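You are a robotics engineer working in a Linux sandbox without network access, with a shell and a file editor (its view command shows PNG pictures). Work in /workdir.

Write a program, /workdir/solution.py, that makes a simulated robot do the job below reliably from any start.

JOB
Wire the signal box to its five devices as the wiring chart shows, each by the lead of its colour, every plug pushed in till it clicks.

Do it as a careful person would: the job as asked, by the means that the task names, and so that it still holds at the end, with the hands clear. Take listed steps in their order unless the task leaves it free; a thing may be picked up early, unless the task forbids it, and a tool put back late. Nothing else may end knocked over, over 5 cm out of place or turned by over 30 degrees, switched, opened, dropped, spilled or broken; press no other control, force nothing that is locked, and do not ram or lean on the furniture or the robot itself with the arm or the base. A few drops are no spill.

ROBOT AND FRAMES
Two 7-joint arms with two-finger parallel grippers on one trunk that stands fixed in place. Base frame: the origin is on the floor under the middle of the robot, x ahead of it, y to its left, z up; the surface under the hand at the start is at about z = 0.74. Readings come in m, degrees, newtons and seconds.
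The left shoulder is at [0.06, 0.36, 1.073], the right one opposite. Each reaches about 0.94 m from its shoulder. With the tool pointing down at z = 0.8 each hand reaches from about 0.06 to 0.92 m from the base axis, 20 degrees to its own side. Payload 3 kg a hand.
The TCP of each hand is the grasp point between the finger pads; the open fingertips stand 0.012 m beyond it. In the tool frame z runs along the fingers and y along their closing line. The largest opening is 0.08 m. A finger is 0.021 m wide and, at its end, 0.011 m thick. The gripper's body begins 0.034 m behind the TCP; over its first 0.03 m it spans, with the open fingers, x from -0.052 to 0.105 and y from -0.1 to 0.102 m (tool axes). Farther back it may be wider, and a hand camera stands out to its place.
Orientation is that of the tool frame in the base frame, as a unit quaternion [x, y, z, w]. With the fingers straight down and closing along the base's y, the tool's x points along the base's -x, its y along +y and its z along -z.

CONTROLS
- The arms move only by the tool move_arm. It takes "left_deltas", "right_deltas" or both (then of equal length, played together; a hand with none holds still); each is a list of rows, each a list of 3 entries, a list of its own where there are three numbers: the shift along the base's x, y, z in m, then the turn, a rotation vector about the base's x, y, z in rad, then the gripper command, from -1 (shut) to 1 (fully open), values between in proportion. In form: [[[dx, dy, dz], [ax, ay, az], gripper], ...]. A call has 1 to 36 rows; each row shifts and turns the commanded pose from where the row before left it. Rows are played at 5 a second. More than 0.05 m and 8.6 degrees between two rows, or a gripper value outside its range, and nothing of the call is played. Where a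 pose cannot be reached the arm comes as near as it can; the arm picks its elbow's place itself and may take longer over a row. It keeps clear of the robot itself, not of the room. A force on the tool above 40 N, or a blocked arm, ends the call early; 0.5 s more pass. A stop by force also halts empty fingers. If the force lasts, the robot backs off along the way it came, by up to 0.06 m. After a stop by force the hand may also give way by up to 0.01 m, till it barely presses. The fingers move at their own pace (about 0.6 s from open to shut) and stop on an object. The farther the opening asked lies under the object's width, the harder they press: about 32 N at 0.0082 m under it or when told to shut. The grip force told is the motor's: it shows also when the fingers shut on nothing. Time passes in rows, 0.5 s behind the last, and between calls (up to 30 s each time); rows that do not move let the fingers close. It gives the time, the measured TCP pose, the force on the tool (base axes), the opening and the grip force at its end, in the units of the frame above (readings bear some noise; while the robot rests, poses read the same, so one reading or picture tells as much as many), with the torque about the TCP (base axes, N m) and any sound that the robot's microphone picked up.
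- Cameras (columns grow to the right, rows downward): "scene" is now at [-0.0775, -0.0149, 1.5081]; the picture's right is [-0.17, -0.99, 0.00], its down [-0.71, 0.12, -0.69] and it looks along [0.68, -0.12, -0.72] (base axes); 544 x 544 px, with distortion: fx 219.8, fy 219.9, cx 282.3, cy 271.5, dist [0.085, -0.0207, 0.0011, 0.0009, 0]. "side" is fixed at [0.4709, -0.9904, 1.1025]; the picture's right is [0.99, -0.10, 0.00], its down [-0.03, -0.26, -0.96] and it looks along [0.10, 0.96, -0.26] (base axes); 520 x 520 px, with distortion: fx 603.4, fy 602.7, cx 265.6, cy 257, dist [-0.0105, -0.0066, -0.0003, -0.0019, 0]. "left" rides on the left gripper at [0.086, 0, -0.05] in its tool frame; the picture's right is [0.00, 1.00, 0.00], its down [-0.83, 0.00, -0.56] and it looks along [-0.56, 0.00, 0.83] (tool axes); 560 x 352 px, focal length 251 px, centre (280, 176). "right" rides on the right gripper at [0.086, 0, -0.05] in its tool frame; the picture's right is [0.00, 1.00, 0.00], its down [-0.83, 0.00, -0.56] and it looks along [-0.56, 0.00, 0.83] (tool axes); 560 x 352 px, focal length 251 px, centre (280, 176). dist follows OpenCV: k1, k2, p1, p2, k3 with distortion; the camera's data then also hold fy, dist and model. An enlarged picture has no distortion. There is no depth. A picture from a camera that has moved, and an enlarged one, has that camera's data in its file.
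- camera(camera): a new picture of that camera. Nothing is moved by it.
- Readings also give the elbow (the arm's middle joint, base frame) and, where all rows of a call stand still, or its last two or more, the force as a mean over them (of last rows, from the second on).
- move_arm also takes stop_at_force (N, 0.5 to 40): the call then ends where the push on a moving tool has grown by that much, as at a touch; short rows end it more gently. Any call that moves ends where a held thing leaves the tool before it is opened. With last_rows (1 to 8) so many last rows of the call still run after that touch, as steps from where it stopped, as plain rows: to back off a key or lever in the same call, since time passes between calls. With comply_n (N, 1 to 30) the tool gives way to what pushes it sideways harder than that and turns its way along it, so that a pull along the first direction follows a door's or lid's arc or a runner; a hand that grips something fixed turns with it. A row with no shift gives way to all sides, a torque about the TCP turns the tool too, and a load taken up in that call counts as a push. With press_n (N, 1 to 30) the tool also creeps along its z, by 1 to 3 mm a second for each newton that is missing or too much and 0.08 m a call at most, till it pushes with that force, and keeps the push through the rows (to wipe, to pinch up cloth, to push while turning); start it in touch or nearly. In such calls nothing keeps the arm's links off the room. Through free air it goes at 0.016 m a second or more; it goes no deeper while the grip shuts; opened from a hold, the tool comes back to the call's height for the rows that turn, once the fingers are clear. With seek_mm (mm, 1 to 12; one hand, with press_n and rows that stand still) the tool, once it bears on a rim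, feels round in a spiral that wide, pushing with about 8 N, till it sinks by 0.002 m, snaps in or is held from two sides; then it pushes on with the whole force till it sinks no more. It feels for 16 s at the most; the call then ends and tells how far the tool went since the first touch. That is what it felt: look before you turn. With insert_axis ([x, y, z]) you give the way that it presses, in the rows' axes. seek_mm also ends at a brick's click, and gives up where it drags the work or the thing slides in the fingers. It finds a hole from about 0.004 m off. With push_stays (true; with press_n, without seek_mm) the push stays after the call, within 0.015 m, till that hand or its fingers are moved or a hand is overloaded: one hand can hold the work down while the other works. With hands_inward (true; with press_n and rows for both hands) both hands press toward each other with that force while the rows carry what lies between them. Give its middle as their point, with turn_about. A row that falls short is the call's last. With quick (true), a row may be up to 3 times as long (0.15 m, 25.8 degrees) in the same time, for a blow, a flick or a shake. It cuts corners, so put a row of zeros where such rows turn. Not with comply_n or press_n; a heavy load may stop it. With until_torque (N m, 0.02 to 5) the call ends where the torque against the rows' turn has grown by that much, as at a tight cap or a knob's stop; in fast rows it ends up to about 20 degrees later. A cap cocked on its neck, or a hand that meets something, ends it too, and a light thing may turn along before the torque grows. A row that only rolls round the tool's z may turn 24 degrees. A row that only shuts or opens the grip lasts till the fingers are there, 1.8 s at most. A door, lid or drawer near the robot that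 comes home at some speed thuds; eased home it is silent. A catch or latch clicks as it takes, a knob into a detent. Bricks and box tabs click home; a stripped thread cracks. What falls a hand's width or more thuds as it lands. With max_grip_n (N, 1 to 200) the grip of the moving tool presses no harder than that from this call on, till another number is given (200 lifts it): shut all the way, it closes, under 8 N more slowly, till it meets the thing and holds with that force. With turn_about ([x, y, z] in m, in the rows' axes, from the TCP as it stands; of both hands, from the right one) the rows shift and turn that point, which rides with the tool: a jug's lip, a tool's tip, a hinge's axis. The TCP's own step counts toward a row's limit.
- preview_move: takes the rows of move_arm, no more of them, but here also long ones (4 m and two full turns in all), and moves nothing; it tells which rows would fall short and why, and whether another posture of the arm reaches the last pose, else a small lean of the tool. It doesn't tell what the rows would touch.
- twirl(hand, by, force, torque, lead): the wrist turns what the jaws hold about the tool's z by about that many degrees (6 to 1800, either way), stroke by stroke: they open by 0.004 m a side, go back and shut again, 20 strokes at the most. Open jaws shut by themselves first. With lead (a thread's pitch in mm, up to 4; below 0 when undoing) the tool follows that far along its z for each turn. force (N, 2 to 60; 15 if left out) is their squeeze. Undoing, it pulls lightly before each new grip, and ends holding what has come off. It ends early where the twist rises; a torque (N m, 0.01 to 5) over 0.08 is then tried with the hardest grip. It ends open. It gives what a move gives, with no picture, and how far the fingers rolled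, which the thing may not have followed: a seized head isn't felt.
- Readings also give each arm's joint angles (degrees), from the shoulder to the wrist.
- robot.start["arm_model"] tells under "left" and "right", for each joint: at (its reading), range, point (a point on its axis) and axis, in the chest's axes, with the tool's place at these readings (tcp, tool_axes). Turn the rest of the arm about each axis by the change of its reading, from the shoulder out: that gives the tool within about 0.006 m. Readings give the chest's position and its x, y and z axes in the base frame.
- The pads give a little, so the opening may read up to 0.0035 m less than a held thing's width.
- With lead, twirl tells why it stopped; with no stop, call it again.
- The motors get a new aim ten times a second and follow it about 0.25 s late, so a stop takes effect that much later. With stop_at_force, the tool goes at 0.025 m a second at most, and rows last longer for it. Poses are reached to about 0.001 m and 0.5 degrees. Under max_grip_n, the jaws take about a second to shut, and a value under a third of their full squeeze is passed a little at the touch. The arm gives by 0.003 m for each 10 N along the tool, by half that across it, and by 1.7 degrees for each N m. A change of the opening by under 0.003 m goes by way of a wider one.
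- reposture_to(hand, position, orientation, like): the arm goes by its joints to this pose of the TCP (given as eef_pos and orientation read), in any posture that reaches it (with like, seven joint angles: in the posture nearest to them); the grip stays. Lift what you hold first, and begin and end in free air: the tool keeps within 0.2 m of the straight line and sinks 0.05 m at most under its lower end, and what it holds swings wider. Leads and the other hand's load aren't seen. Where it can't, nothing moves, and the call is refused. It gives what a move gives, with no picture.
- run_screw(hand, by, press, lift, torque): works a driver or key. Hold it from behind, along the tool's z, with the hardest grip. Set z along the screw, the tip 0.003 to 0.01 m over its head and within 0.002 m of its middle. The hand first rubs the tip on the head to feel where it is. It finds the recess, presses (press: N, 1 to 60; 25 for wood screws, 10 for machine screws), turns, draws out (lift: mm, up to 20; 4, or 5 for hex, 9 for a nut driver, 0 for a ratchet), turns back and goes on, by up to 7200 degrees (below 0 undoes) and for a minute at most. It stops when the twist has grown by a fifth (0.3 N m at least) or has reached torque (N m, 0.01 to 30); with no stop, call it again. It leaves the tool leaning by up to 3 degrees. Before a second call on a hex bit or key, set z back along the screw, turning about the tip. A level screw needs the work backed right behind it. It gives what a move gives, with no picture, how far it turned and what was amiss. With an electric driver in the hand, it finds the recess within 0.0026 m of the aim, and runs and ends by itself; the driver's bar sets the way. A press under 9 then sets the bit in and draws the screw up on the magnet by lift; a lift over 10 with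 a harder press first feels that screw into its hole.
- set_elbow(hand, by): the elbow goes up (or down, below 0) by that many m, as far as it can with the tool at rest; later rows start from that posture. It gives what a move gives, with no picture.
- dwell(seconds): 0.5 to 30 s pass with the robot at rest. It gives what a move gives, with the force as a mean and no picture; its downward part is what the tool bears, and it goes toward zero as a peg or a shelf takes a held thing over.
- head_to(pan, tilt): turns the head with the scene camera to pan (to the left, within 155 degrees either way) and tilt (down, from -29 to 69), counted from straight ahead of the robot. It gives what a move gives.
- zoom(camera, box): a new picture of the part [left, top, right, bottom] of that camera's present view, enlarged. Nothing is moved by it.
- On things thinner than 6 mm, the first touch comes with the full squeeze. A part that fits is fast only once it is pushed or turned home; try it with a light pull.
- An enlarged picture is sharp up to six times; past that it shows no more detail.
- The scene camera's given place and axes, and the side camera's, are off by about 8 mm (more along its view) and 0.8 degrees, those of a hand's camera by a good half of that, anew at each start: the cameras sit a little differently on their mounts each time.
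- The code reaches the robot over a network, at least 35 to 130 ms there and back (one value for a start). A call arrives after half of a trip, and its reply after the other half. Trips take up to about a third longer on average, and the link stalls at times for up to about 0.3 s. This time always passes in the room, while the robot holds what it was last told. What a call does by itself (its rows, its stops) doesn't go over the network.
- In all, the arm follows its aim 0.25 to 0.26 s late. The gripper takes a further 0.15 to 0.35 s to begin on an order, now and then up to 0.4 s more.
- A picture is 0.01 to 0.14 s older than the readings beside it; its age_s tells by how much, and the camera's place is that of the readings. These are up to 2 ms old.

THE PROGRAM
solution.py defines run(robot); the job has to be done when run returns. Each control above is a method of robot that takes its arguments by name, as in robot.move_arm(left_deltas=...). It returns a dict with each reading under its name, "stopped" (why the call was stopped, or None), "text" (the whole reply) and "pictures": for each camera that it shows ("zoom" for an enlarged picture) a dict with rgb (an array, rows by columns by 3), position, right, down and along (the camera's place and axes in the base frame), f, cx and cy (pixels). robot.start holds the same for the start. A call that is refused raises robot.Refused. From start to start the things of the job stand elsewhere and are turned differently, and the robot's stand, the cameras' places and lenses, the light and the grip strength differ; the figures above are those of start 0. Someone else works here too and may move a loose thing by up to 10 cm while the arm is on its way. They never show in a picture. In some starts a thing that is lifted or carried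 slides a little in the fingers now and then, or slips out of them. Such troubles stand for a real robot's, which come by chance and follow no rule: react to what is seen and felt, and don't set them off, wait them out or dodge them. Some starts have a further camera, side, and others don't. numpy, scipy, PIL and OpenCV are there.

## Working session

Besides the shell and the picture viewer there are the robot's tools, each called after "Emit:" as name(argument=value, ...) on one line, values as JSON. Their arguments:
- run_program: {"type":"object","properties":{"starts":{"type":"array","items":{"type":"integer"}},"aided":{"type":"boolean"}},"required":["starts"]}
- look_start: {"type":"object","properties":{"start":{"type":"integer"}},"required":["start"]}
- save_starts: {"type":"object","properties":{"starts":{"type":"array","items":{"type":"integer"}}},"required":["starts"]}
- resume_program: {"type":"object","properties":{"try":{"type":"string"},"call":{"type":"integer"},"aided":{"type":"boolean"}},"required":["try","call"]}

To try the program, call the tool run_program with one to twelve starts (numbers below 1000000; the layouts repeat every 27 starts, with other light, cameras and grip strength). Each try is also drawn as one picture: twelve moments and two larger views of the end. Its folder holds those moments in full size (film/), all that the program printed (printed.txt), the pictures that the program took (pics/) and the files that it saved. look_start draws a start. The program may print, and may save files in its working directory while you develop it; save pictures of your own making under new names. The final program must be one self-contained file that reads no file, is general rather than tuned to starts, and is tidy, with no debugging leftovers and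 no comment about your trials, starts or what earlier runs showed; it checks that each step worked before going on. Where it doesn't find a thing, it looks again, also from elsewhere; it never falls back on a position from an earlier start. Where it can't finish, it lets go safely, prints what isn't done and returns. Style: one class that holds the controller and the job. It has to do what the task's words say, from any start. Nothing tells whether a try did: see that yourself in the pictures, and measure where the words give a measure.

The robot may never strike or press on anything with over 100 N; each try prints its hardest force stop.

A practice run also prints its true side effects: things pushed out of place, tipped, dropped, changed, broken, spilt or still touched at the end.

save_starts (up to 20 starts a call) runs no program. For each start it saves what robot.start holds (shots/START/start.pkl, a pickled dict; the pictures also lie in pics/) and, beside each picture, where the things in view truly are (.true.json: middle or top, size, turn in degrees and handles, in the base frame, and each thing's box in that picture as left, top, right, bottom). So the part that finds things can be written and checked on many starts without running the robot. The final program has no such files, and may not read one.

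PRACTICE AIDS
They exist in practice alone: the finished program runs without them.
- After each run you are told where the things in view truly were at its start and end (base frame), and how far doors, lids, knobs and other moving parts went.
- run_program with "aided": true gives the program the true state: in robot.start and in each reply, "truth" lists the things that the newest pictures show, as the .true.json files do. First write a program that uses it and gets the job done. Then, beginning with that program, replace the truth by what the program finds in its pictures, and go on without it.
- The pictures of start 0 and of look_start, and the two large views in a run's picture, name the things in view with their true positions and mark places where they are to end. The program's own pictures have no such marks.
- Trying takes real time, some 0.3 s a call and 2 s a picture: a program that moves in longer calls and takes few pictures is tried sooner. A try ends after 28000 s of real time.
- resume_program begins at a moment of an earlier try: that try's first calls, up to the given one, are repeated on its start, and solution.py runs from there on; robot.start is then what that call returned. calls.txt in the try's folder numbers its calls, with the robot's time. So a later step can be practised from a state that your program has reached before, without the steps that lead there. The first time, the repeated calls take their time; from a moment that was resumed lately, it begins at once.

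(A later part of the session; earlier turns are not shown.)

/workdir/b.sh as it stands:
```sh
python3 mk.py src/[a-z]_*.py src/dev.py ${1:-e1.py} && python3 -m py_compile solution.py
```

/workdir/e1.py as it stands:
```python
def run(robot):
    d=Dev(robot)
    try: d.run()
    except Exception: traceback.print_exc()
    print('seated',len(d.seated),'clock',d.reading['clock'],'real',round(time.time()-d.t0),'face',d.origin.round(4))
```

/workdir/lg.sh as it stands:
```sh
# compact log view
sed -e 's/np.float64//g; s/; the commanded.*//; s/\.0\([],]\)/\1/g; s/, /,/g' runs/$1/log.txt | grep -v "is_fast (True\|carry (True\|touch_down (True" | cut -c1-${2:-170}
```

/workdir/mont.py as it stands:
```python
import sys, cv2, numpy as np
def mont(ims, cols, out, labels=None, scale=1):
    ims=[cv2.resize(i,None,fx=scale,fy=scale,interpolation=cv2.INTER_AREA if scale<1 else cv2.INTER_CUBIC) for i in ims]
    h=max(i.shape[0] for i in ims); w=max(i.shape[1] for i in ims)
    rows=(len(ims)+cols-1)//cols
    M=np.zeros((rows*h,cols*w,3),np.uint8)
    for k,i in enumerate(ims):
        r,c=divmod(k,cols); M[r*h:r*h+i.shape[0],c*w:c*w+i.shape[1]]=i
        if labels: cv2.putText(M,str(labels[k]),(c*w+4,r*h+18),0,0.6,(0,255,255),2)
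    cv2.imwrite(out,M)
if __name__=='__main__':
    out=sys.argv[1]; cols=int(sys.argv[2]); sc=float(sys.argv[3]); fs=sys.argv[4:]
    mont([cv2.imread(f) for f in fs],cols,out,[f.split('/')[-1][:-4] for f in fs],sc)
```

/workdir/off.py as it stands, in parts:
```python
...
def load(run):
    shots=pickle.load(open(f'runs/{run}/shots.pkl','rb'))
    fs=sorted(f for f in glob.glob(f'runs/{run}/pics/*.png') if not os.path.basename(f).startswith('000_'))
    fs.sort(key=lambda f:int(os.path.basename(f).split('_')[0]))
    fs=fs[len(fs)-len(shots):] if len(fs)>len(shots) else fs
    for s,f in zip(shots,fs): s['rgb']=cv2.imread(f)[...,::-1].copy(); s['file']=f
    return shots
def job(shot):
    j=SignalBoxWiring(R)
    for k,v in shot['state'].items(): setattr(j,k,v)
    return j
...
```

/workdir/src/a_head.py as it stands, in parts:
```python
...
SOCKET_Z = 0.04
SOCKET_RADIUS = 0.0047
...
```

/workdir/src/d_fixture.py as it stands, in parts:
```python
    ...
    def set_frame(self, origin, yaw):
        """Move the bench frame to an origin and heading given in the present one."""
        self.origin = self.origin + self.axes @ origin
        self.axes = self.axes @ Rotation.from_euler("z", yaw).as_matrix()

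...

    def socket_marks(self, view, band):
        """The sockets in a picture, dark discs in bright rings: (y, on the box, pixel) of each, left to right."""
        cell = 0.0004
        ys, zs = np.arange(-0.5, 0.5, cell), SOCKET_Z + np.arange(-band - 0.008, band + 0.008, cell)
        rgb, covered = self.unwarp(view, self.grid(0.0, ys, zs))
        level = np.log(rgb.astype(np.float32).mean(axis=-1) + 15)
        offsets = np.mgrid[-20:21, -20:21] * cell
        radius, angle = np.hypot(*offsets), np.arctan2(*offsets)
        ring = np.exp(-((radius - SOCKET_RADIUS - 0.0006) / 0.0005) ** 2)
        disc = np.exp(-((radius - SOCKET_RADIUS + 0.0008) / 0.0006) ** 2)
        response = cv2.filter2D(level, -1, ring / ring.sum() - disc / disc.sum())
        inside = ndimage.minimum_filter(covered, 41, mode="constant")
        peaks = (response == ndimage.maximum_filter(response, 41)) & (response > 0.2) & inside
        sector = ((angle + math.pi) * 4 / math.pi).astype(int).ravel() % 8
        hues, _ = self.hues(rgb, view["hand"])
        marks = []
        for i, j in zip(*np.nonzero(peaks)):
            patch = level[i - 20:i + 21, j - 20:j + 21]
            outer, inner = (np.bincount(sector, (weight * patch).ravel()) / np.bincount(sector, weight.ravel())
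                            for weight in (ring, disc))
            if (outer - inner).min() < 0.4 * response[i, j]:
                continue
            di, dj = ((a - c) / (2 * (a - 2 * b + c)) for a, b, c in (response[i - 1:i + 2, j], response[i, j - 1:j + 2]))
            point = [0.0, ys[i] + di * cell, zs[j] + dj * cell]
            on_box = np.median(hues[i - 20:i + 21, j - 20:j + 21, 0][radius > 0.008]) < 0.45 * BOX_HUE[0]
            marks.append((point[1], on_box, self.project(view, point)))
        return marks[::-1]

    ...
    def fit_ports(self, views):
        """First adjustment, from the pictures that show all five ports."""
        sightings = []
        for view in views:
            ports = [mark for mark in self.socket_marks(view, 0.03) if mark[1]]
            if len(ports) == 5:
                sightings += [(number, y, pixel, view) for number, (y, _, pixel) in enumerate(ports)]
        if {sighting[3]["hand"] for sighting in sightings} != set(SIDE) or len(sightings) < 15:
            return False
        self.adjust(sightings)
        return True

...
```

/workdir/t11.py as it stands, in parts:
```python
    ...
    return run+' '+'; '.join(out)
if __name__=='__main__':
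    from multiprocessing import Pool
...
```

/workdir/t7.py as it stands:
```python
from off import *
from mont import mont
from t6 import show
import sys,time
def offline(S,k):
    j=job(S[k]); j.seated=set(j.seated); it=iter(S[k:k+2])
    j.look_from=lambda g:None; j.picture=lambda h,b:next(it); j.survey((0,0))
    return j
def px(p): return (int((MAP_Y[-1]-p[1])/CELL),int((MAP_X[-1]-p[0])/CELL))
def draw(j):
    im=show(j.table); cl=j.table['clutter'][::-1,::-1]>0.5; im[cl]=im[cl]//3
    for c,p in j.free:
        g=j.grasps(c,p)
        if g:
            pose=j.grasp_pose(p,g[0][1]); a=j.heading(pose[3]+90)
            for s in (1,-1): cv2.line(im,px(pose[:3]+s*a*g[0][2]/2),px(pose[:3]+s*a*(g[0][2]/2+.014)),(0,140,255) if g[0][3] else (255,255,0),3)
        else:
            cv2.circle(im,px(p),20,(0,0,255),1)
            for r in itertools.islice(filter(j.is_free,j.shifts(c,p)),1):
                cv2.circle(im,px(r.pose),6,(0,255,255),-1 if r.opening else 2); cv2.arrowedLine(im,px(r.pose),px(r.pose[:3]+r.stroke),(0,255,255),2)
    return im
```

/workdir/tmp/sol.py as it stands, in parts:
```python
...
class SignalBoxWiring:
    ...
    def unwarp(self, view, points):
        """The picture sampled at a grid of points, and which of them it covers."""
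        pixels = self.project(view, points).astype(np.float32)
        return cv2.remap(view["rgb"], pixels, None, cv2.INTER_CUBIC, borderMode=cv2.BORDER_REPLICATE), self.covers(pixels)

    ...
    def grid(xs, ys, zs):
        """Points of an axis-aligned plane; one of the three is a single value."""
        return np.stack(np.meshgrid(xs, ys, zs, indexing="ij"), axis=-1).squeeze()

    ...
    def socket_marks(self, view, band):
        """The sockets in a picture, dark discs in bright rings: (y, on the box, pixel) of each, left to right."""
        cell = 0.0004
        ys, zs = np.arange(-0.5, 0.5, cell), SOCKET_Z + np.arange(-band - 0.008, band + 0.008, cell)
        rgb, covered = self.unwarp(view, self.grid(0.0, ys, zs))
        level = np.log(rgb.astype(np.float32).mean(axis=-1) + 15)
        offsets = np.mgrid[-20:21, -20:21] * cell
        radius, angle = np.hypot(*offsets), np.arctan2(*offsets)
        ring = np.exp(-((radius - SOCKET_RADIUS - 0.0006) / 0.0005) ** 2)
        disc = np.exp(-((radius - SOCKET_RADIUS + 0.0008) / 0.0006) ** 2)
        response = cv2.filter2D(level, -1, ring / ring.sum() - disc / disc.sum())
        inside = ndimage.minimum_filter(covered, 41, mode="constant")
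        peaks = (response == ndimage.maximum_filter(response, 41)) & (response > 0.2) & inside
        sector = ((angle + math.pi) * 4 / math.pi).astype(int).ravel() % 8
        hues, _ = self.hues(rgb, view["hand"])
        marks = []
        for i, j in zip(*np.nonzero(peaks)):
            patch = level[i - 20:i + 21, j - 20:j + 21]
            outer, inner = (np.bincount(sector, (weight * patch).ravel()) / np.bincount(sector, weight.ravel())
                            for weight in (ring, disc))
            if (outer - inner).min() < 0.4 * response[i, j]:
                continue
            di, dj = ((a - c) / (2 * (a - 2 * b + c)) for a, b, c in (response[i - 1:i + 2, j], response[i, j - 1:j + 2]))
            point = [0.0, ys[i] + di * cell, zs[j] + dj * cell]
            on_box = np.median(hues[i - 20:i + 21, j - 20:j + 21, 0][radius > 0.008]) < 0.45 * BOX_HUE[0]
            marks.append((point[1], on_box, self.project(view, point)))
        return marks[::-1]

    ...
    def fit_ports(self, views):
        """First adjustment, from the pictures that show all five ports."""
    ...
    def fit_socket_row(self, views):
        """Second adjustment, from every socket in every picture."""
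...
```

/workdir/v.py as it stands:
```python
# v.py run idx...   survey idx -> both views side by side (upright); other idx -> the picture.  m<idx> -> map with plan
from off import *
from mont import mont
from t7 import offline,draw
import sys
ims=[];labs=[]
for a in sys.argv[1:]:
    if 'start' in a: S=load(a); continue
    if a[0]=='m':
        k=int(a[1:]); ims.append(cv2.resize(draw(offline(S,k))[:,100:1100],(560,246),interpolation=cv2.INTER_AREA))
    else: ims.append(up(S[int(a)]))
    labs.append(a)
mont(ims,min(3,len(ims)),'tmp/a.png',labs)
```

View /workdir/runs/020_start19/film.png

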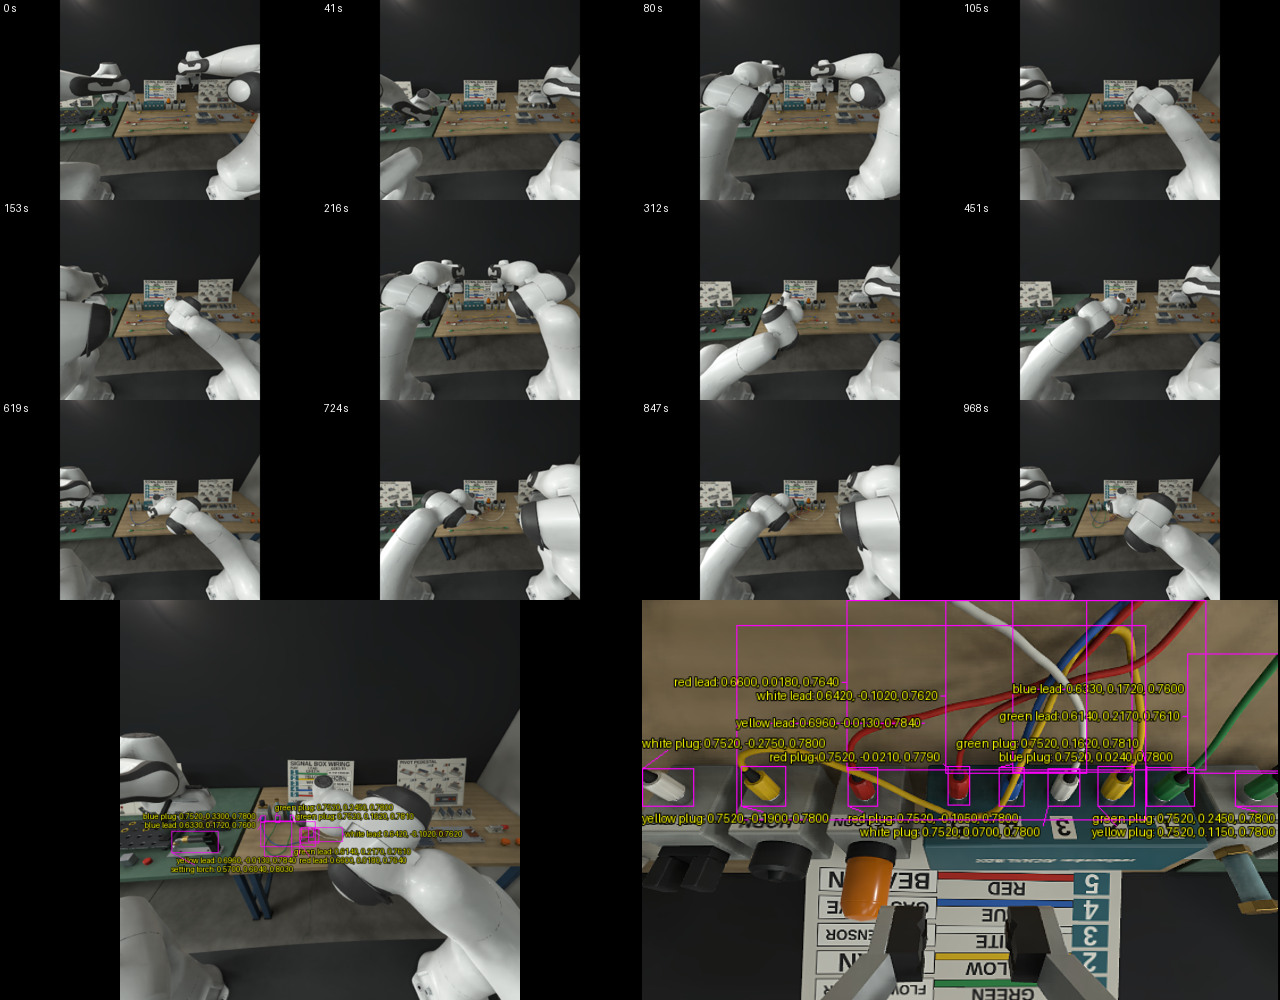

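```bash
cd /workdir && cat off.py; sh lg.sh 020_start19 200 | head -8; python3 v.py 020_start19 2 3 4 5 6 7 8 9 10 11
```

```text
import pickle,glob,cv2,numpy as np,importlib,os,re,json
np.set_printoptions(precision=4,suppress=True,linewidth=170)
import subprocess
subprocess.run('cat src/[a-z]_*.py > tmp/sol.py',shell=True)
import sys; sys.path.insert(0,'tmp')
from sol import *
class R: start={}
def load(run):
    shots=pickle.load(open(f'runs/{run}/shots.pkl','rb'))
    fs=sorted(f for f in glob.glob(f'runs/{run}/pics/*.png') if not os.path.basename(f).startswith('000_'))
    fs.sort(key=lambda f:int(os.path.basename(f).split('_')[0]))
    fs=fs[len(fs)-len(shots):] if len(fs)>len(shots) else fs
    for s,f in zip(shots,fs): s['rgb']=cv2.imread(f)[...,::-1].copy(); s['file']=f
    return shots
def job(shot):
    j=SignalBoxWiring(R)
    for k,v in shot['state'].items(): setattr(j,k,v)
    return j
def up(v): return v['rgb'][::-1,::-1,::-1].copy()
   5.5 reposture ('left',[560,190,360,0,0,-10],[100,17,-89,110,19,80,5])
   9.0 reposture ('right',[560,-190,360,0,0,-10],[101,17,-90,111,19,80,4])
  41.0      move not ok travel {'left': [-0.6,-0.4,0.2,-0.1,0.2,0.1],'right': [-2.1,4.7,-3.1,0.3,0,-0.3]}  [[135,-12,-144,138,-64,1,52],[46,-40,-53,142,-33,70,14]]
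  80.0 reposture ('left',[-140,170,310,0,0,-18],[61,31,-62,94,27,90,-7])
  82.4 reposture ('right',[-140,-270,310,0,0,-18],[65,35,-65,92,31,92,-5])
  82.4 survey #24 seated 0 doubt 0 g(-269,-318,-90) g(-279,202,92) y(-27,-353,-89) y(-37,167,90) w(-209,-334,-90) w(-205,188,90) b(-113,-385,-86) b(-143,134,93) r(-169,-259,-90) r(-178,262,91)
 102.0 sweep ('right',[-18.3,-299.6,15.6,0,0,30],[-51.1,0,0])
 110.2 survey #26 seated 0 doubt 0 g(-269,-317,-90) g(-279,203,91) y(-72,-351,-84) y(-41,167,90) w(-209,-333,-91) w(-205,188,90) b(-114,-385,-87) b(-143,135,93) r(-174,-259,-90) r(-181,262,92)
```

View /workdir/tmp/a.png

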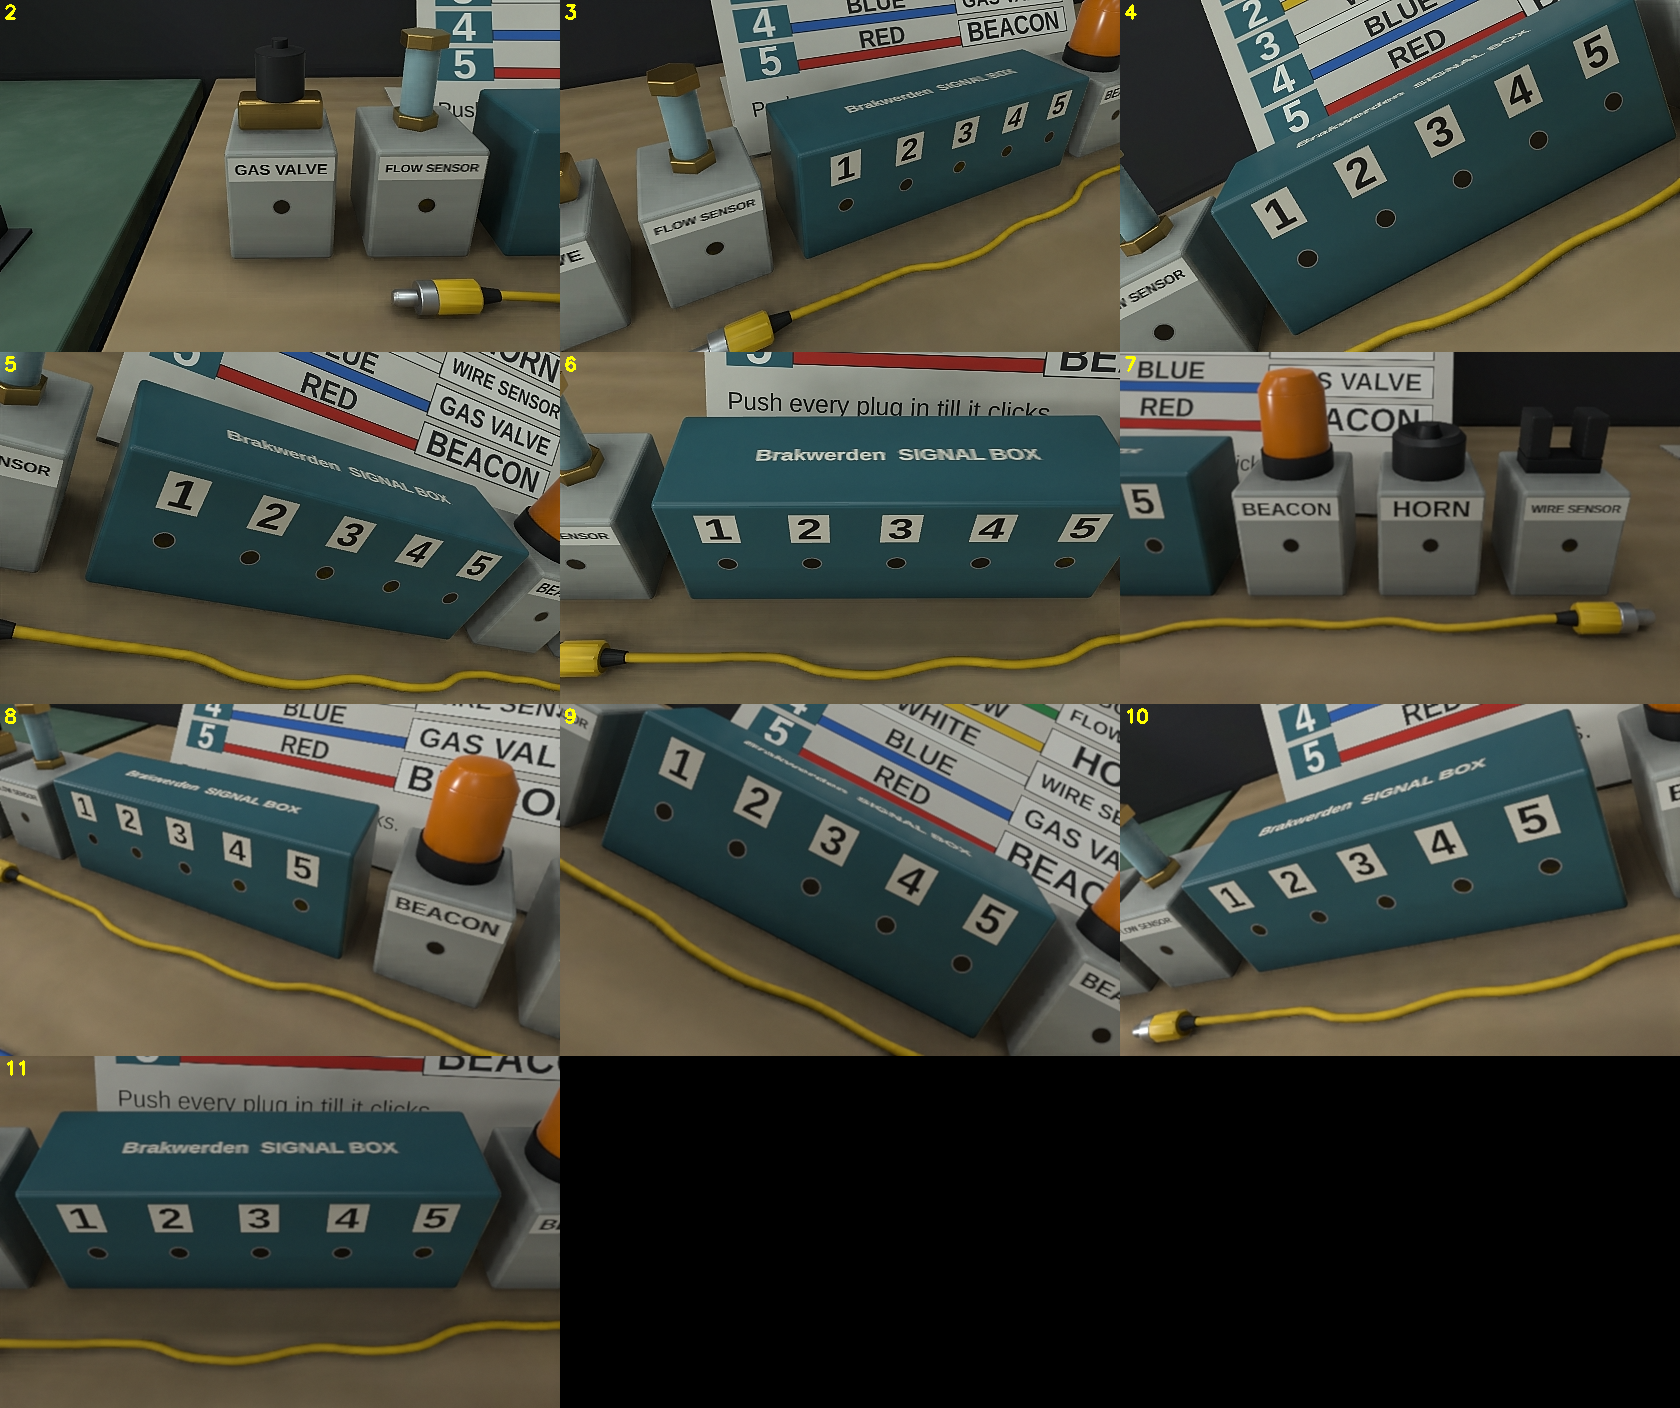

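```bash
cd /workdir && cat > t14.py <<'E'
from off import *
import sys
for run in sys.argv[1:]:
    S=load(run)
    V=[s for s in S if 'socket_views' in s['who']][:10]
    j=job(V[0]); j.wood=V[-1]['state']['wood']
    M=[j.socket_marks(v,0.03) for v in V]
    a=' '.join('%d+%d'%(sum(m[1] for m in ms),sum(not m[1] for m in ms)) for ms in M)
    ok=j.fit_ports(V)
    b=''
    if ok:
        M=[j.socket_marks(v,0.005) for v in V]
        ys=np.array(sorted((m[0] for ms in M for m in ms),reverse=True))
        n=np.r_[0,np.cumsum(np.diff(ys)<-0.012)]
        b=np.bincount(n)
        ok=j.fit_socket_row(V)
    print(run,a,'|',b,ok,flush=True)
E
python3 t14.py $(cd runs; ls -d 020_* 018_* 017_* 010_*)
```

```text
010_start13 1+2 5+4 5+1 5+2 5+1 1+4 5+3 5+1 5+1 5+0 | [1 6 9 8 8 8 9 5 1 1] True
010_start14 1+2 5+3 5+0 5+2 5+0 1+4 5+3 5+1 5+1 5+2 | [1 4 9 8 8 8 8 6 1 1] True
010_start20 1+2 5+4 5+1 5+2 5+0 0+5 5+4 5+2 5+2 5+2 | [1 5 9 8 8 8 8 5 1 1] True
010_start23 1+2 5+4 5+1 5+2 5+0 1+6 5+4 5+2 5+2 5+1 | [1 4 9 8 8 8 9 5 1 1] True
010_start25 1+2 5+3 5+1 5+2 5+0 1+4 5+4 5+1 5+1 5+2 | [1 4 9 8 8 8 9 6 1 1] True
010_start26 1+2 5+3 5+1 5+1 5+0 0+5 5+4 5+2 5+2 5+1 | [1 5 9 8 8 8 8 5 1 1] True
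017_start28 1+2 5+4 5+1 5+1 5+0 1+5 5+4 5+2 5+2 5+1 | [1 5 9 8 8 8 9 5 1 1] True
017_start29 1+2 5+2 5+1 5+2 5+0 0+4 5+4 5+2 5+2 5+1 | [1 4 8 8 8 8 8 6 1 1] True
017_start30 0+2 5+2 5+1 5+2 5+0 1+5 5+4 5+1 5+1 5+0 | [1 5 8 8 8 8 9 4 1 1] True
017_start47 1+2 5+2 5+2 5+2 5+0 0+3 5+3 3+1 4+1 5+1 | [1 4 9 8 8 8 8 5 1 1] True
017_start50 1+2 5+4 5+1 5+2 5+0 1+4 5+3 5+1 5+1 5+0 | [1 5 9 8 8 8 9 5 1 1] True
017_start53 1+2 5+3 5+1 5+2 5+0 1+5 5+3 5+2 5+1 5+0 | [1 5 9 8 8 8 9 5 1 1] True
018_start10 0+2 5+2 5+1 5+2 5+0 1+4 5+5 5+1 5+1 5+0 | [1 5 8 8 8 8 9 5 1 1] True
018_start11 1+2 5+2 5+2 5+2 5+0 1+4 5+3 5+1 5+1 5+1 | [1 5 9 8 8 8 9 5 1 1] True
018_start12 1+2 5+4 5+1 5+2 5+0 1+4 5+3 5+1 5+1 5+1 | [1 5 9 8 8 8 9 6 1 1] True
018_start4 1+2 5+2 5+1 5+2 5+1 1+5 5+4 5+1 5+1 5+0 | [1 6 9 8 8 8 9 4 1 1] True
018_start5 1+2 5+3 5+1 5+2 5+0 0+5 5+4 5+2 5+2 5+1 | [1 5 9 8 8 8 8 5 1 1] True
018_start7 1+2 5+3 5+1 5+1 5+0 1+4 5+3 5+2 5+1 5+0 | [1 5 9 8 8 8 9 5 1 1] True
018_start9 1+2 5+3 5+1 5+2 5+0 0+4 5+4 5+1 5+2 5+1 | [1 4 9 8 8 8 8 6 1 1] True
020_start15 1+2 5+2 5+1 5+2 5+0 0+5 4+3 5+2 5+2 5+2 | [1 4 8 8 8 8 8 6 1 1] True
020_start16 1+2 5+2 5+0 5+1 5+0 1+5 4+4 5+2 5+1 5+1 | [1 4 8 8 8 8 9 5 1 1] True
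020_start17 0+2 5+3 5+1 5+2 5+0 1+5 5+4 5+1 5+1 5+1 | [1 5 8 8 8 8 9 5 1 1] True
020_start18 1+2 5+3 5+1 5+1 5+0 0+4 5+4 5+1 5+2 5+1 | [1 5 9 8 8 8 8 6 1 1] True
020_start19 0+1 4+1 3+1 3+2 1+0 1+5 5+4 5+1 5+1 5+0 |  False
020_start21 1+2 5+4 5+0 5+1 5+0 0+5 4+4 5+2 5+2 5+2 | [1 4 8 8 8 8 8 5 1 1] True
020_start22 1+2 5+2 5+1 5+2 5+0 0+4 5+3 5+1 5+1 5+1 | [1 4 9 8 8 8 8 6 1 1] True
```

```bash
cd /workdir && cat > t15.py <<'E'
from off import *
import sys
def marks(self, view, band):
        cell = 0.0004
        ys, zs = np.arange(-0.5, 0.5, cell), SOCKET_Z + np.arange(-band - 0.008, band + 0.008, cell)
        rgb, covered = self.unwarp(view, self.grid(0.0, ys, zs))
        level = np.log(rgb.astype(np.float32).mean(axis=-1) + 15)
        offsets = np.mgrid[-20:21, -20:21] * cell
        radius, angle = np.hypot(*offsets), np.arctan2(*offsets)
        ring = np.exp(-((radius - SOCKET_RADIUS - 0.0006) / 0.0005) ** 2)
        disc = np.exp(-((radius - SOCKET_RADIUS + 0.0008) / 0.0006) ** 2)
        response = cv2.filter2D(level, -1, ring / ring.sum() - disc / disc.sum())
        inside = ndimage.minimum_filter(covered, 41, mode="constant")
        peaks = (response == ndimage.maximum_filter(response, 41)) & (response > 0.1) & inside
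        sector = ((angle + math.pi) * 4 / math.pi).astype(int).ravel() % 8
        hues, _ = self.hues(rgb, view["hand"])
        out = []
        for i, j in zip(*np.nonzero(peaks)):
            patch = level[i - 20:i + 21, j - 20:j + 21]
            outer, inner = (np.bincount(sector, (weight * patch).ravel()) / np.bincount(sector, weight.ravel())
                            for weight in (ring, disc))
            out.append((ys[i]*1000,zs[j]*1000,response[i,j],(outer-inner).min()/response[i,j],np.median(hues[i - 20:i + 21, j - 20:j + 21, 0][radius > 0.008])))
        return np.array(out),rgb
if __name__=='__main__':
  S=load(sys.argv[1])
  V=[s for s in S if 'socket_views' in s['who']][:10]
  j=job(V[0]); j.wood=V[-1]['state']['wood']
  print(j.origin, np.degrees(np.arctan2(j.axes[1,0],j.axes[0,0])))
  ims=[]
  for v in V[:6]:
    m,rgb=marks(j,v,0.03); print(np.round(m[m[:,3]>0.0],2)); ims.append(rgb[::-1,::-1].swapaxes(0,1)[:,500:1800,::-1])
  cv2.imwrite('tmp/a.png',np.vstack(ims))
E
python3 t15.py 020_start19
```

```text
[0.7801 0.081  0.74  ] -0.1360866709177399
[[131.6   56.     0.32   0.01  -0.13]
 [156.4   30.     0.7    0.    -0.14]
 [250.    29.2    0.63   0.46  -0.15]]
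[[-193.2    55.2     0.83    0.55   -0.12]
 [-160.8    24.8     0.11    0.25   -0.17]
 [-160.8    49.6     0.11    0.18   -0.17]
 [-126.4    26.8     0.69    0.37   -0.56]
 [ -76.     26.4     0.75    0.61   -0.59]
 [ -25.2    26.      0.79    0.68   -0.6 ]
 [  25.6    25.6     0.86    0.63   -0.64]
 [  76.4    25.2     0.85    0.51   -0.66]
 [ 131.2    11.2     0.13    0.     -0.04]]
[[-110.4    33.2     0.72    0.58   -0.62]
 [ -60.     32.8     0.65    0.35   -0.62]
 [ -10.     32.4     0.67    0.51   -0.64]
 [  40.     32.      0.65    0.63   -0.64]
 [  90.     32.      0.72    0.39   -0.68]
 [  91.2    68.8     0.67    0.02   -0.11]
 [ 180.8    31.2     0.72    0.77   -0.15]]
[[-214.8    28.8     0.64    0.78   -0.13]
 [-190.4    56.      1.1     0.6    -0.12]
 [-123.6    27.6     0.85    0.66   -0.59]
 [ -72.8    27.2     0.72    0.72   -0.62]
 [ -22.     26.8     0.69    0.78   -0.61]
 [  29.2    26.      0.67    0.02   -0.65]
 [ 134.8    38.4     0.13    0.1    -0.1 ]
 [ 146.8    51.2     0.39    0.03   -0.13]]
[[-66.    19.6    0.75   0.46  -0.64]
 [-14.4   19.2    0.78   0.36  -0.65]
 [ 96.8   68.     0.22   0.09  -0.54]]
[[-357.6    36.8     0.83    0.9    -0.13]
 [-334.4    64.4     0.2     0.01   -0.12]
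 [-311.2    52.4     0.1     0.07   -0.11]
 [-268.8    36.8     0.85    0.96   -0.13]
 [-193.2    63.2     0.74    0.81   -0.12]
 [-180.     37.2     0.93    0.96   -0.13]
 [-156.4    63.2     0.52    0.53   -0.13]
 [ -93.2    37.2     0.78    0.92   -0.64]]
```

View /workdir/tmp/a.png

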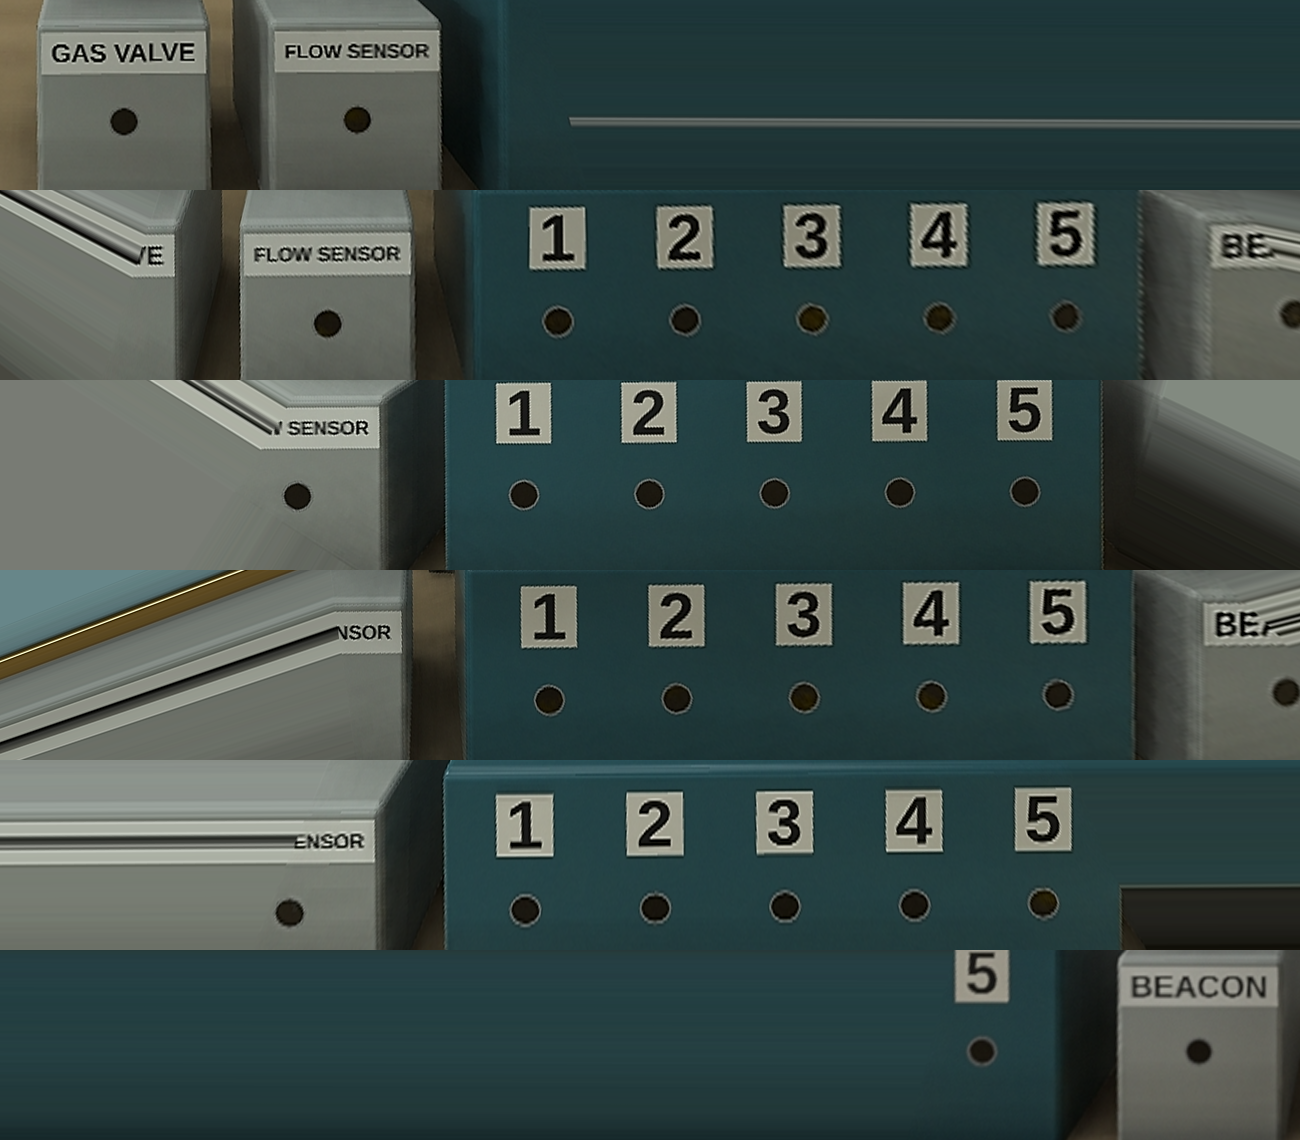

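```bash
cd /workdir && python3 - <<'E'
p='src/d_fixture.py'
s=open(p).read()
def rep(old,new):
    global s
    assert s.count(old)==1,old
    s=s.replace(old,new)
rep("def socket_marks(self, view, band):","def socket_marks(self, view, band, size=1.0):")
rep("radius, angle = np.hypot(*offsets), np.arctan2(*offsets)","radius, angle = np.hypot(*offsets) / size, np.arctan2(*offsets)")
rep("""[radius > 0.008]) < 0.45""","""[radius > 0.007]) < 0.45""")
rep('''        """First adjustment, from the pictures that show all five ports."""
        sightings = []
        for view in views:
            ports = [mark for mark in self.socket_marks(view, 0.03) if mark[1]]
            if len(ports) == 5:
                sightings += [(number, y, pixel, view) for number, (y, _, pixel) in enumerate(ports)]
''','''        """First adjustment, from the pictures that show all five ports; till then their size is only roughly known."""
        sightings = []
        for view in views:
            for size in (1.0, 1.1, 0.9, 1.2):
                ports = [mark for mark in self.socket_marks(view, 0.03, size) if mark[1]]
                if len(ports) == 5:
                    sightings += [(number, y, pixel, view) for number, (y, _, pixel) in enumerate(ports)]
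                    break
''')
open(p,'w').write(s)
E
cat > t14.py <<'E'
from off import *
import sys,time
for run in sys.argv[1:]:
    S=load(run)
    V=[s for s in S if 'socket_views' in s['who']][:10]
    out=[]
    for dx,dy,yaw in ((0,0,0),(0.015,0.01,0.02),(-0.02,-0.01,-0.02)):
        j=job(V[0]); j.wood=V[-1]['state']['wood']; j.set_frame([dx,dy,0],yaw)
        n=[0]; adj=j.adjust
        def a(s): n.append(len(s)); return adj(s)
        j.adjust=a
        ok=j.fit_ports(V) and j.fit_socket_row(V)
        out.append('%s %s %s'%(ok,n[1:],np.round((j.origin-S[-1]['state']['origin'])*1000,1)))
    print(run,' | '.join(out),flush=True)
E
python3 t14.py 020_start19 020_start15 020_start16 020_start21 017_start47 018_start4 018_start5 018_start7 010_start20 010_start23
```

```text
020_start19 True [40, 52] [ 0.1 -0.1 -0.1] | True [25, 52] [ 0.1 -0.1 -0.1] | True [40, 52] [ 0.1 -0.1 -0.1]
020_start15 True [35, 53] [0. 0. 0.] | True [25, 53] [-0.  0. -0.] | True [35, 53] [-0. -0. -0.]
020_start16 True [35, 53] [0. 0. 0.] | True [35, 53] [ 0. -0.  0.] | True [30, 53] [ 0. -0.  0.]
020_start21 True [40, 52] [-0. -0. -0.] | True [30, 52] [-0. -0. -0.] | True [40, 52] [-0. -0. -0.]
017_start47 True [40, 53] [ 0. -0. -0.] | True [30, 53] [ 0.  0. -0.] | True [40, 53] [0. 0. 0.]
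018_start4 True [40, 55] [0. 0. 0.] | True [30, 54] [0. 0. 0.] | True [40, 55] [0. 0. 0.]
018_start5 True [40, 54] [0. 0. 0.] | True [35, 54] [ 0. -0. -0.] | True [40, 54] [ 0. -0.  0.]
018_start7 True [40, 55] [0. 0. 0.] | True [30, 55] [-0.  0. -0.] | True [40, 55] [-0. -0. -0.]
010_start20 True [40, 54] [0. 0. 0.] | True [35, 54] [-0. -0.  0.] | True [40, 54] [-0. -0.  0.]
010_start23 True [40, 54] [0. 0. 0.] | True [30, 54] [-0.  0. -0.] | True [40, 54] [ 0. -0.  0.]
```

```bash
cd /workdir && sh b.sh e1.py && mkdir -p bak/src_021 && cp src/*.py bak/src_021/
cat > chk.py <<'E'
# chk.py: verify a pasted/true end state is not needed; summary of logs
E
ls runs/020_start19/ runs/020_start19/film | head -30; cat runs/020_start19/printed.txt
```

```text
runs/020_start19/:
calls.txt
film
film.png
log.txt
pics
printed.txt
shots.pkl
solution.py

runs/020_start19/film:
00_0s.png
01_41s.png
02_80s.png
03_105s.png
04_153s.png
05_216s.png
06_312s.png
07_451s.png
08_619s.png
09_724s.png
10_847s.png
11_968s.png
Not confirmed: the red plug in its signal box may not be pushed fully home.
seated 10 clock 967.7 real 1489 face [0.7681 0.0712 0.7403]
```

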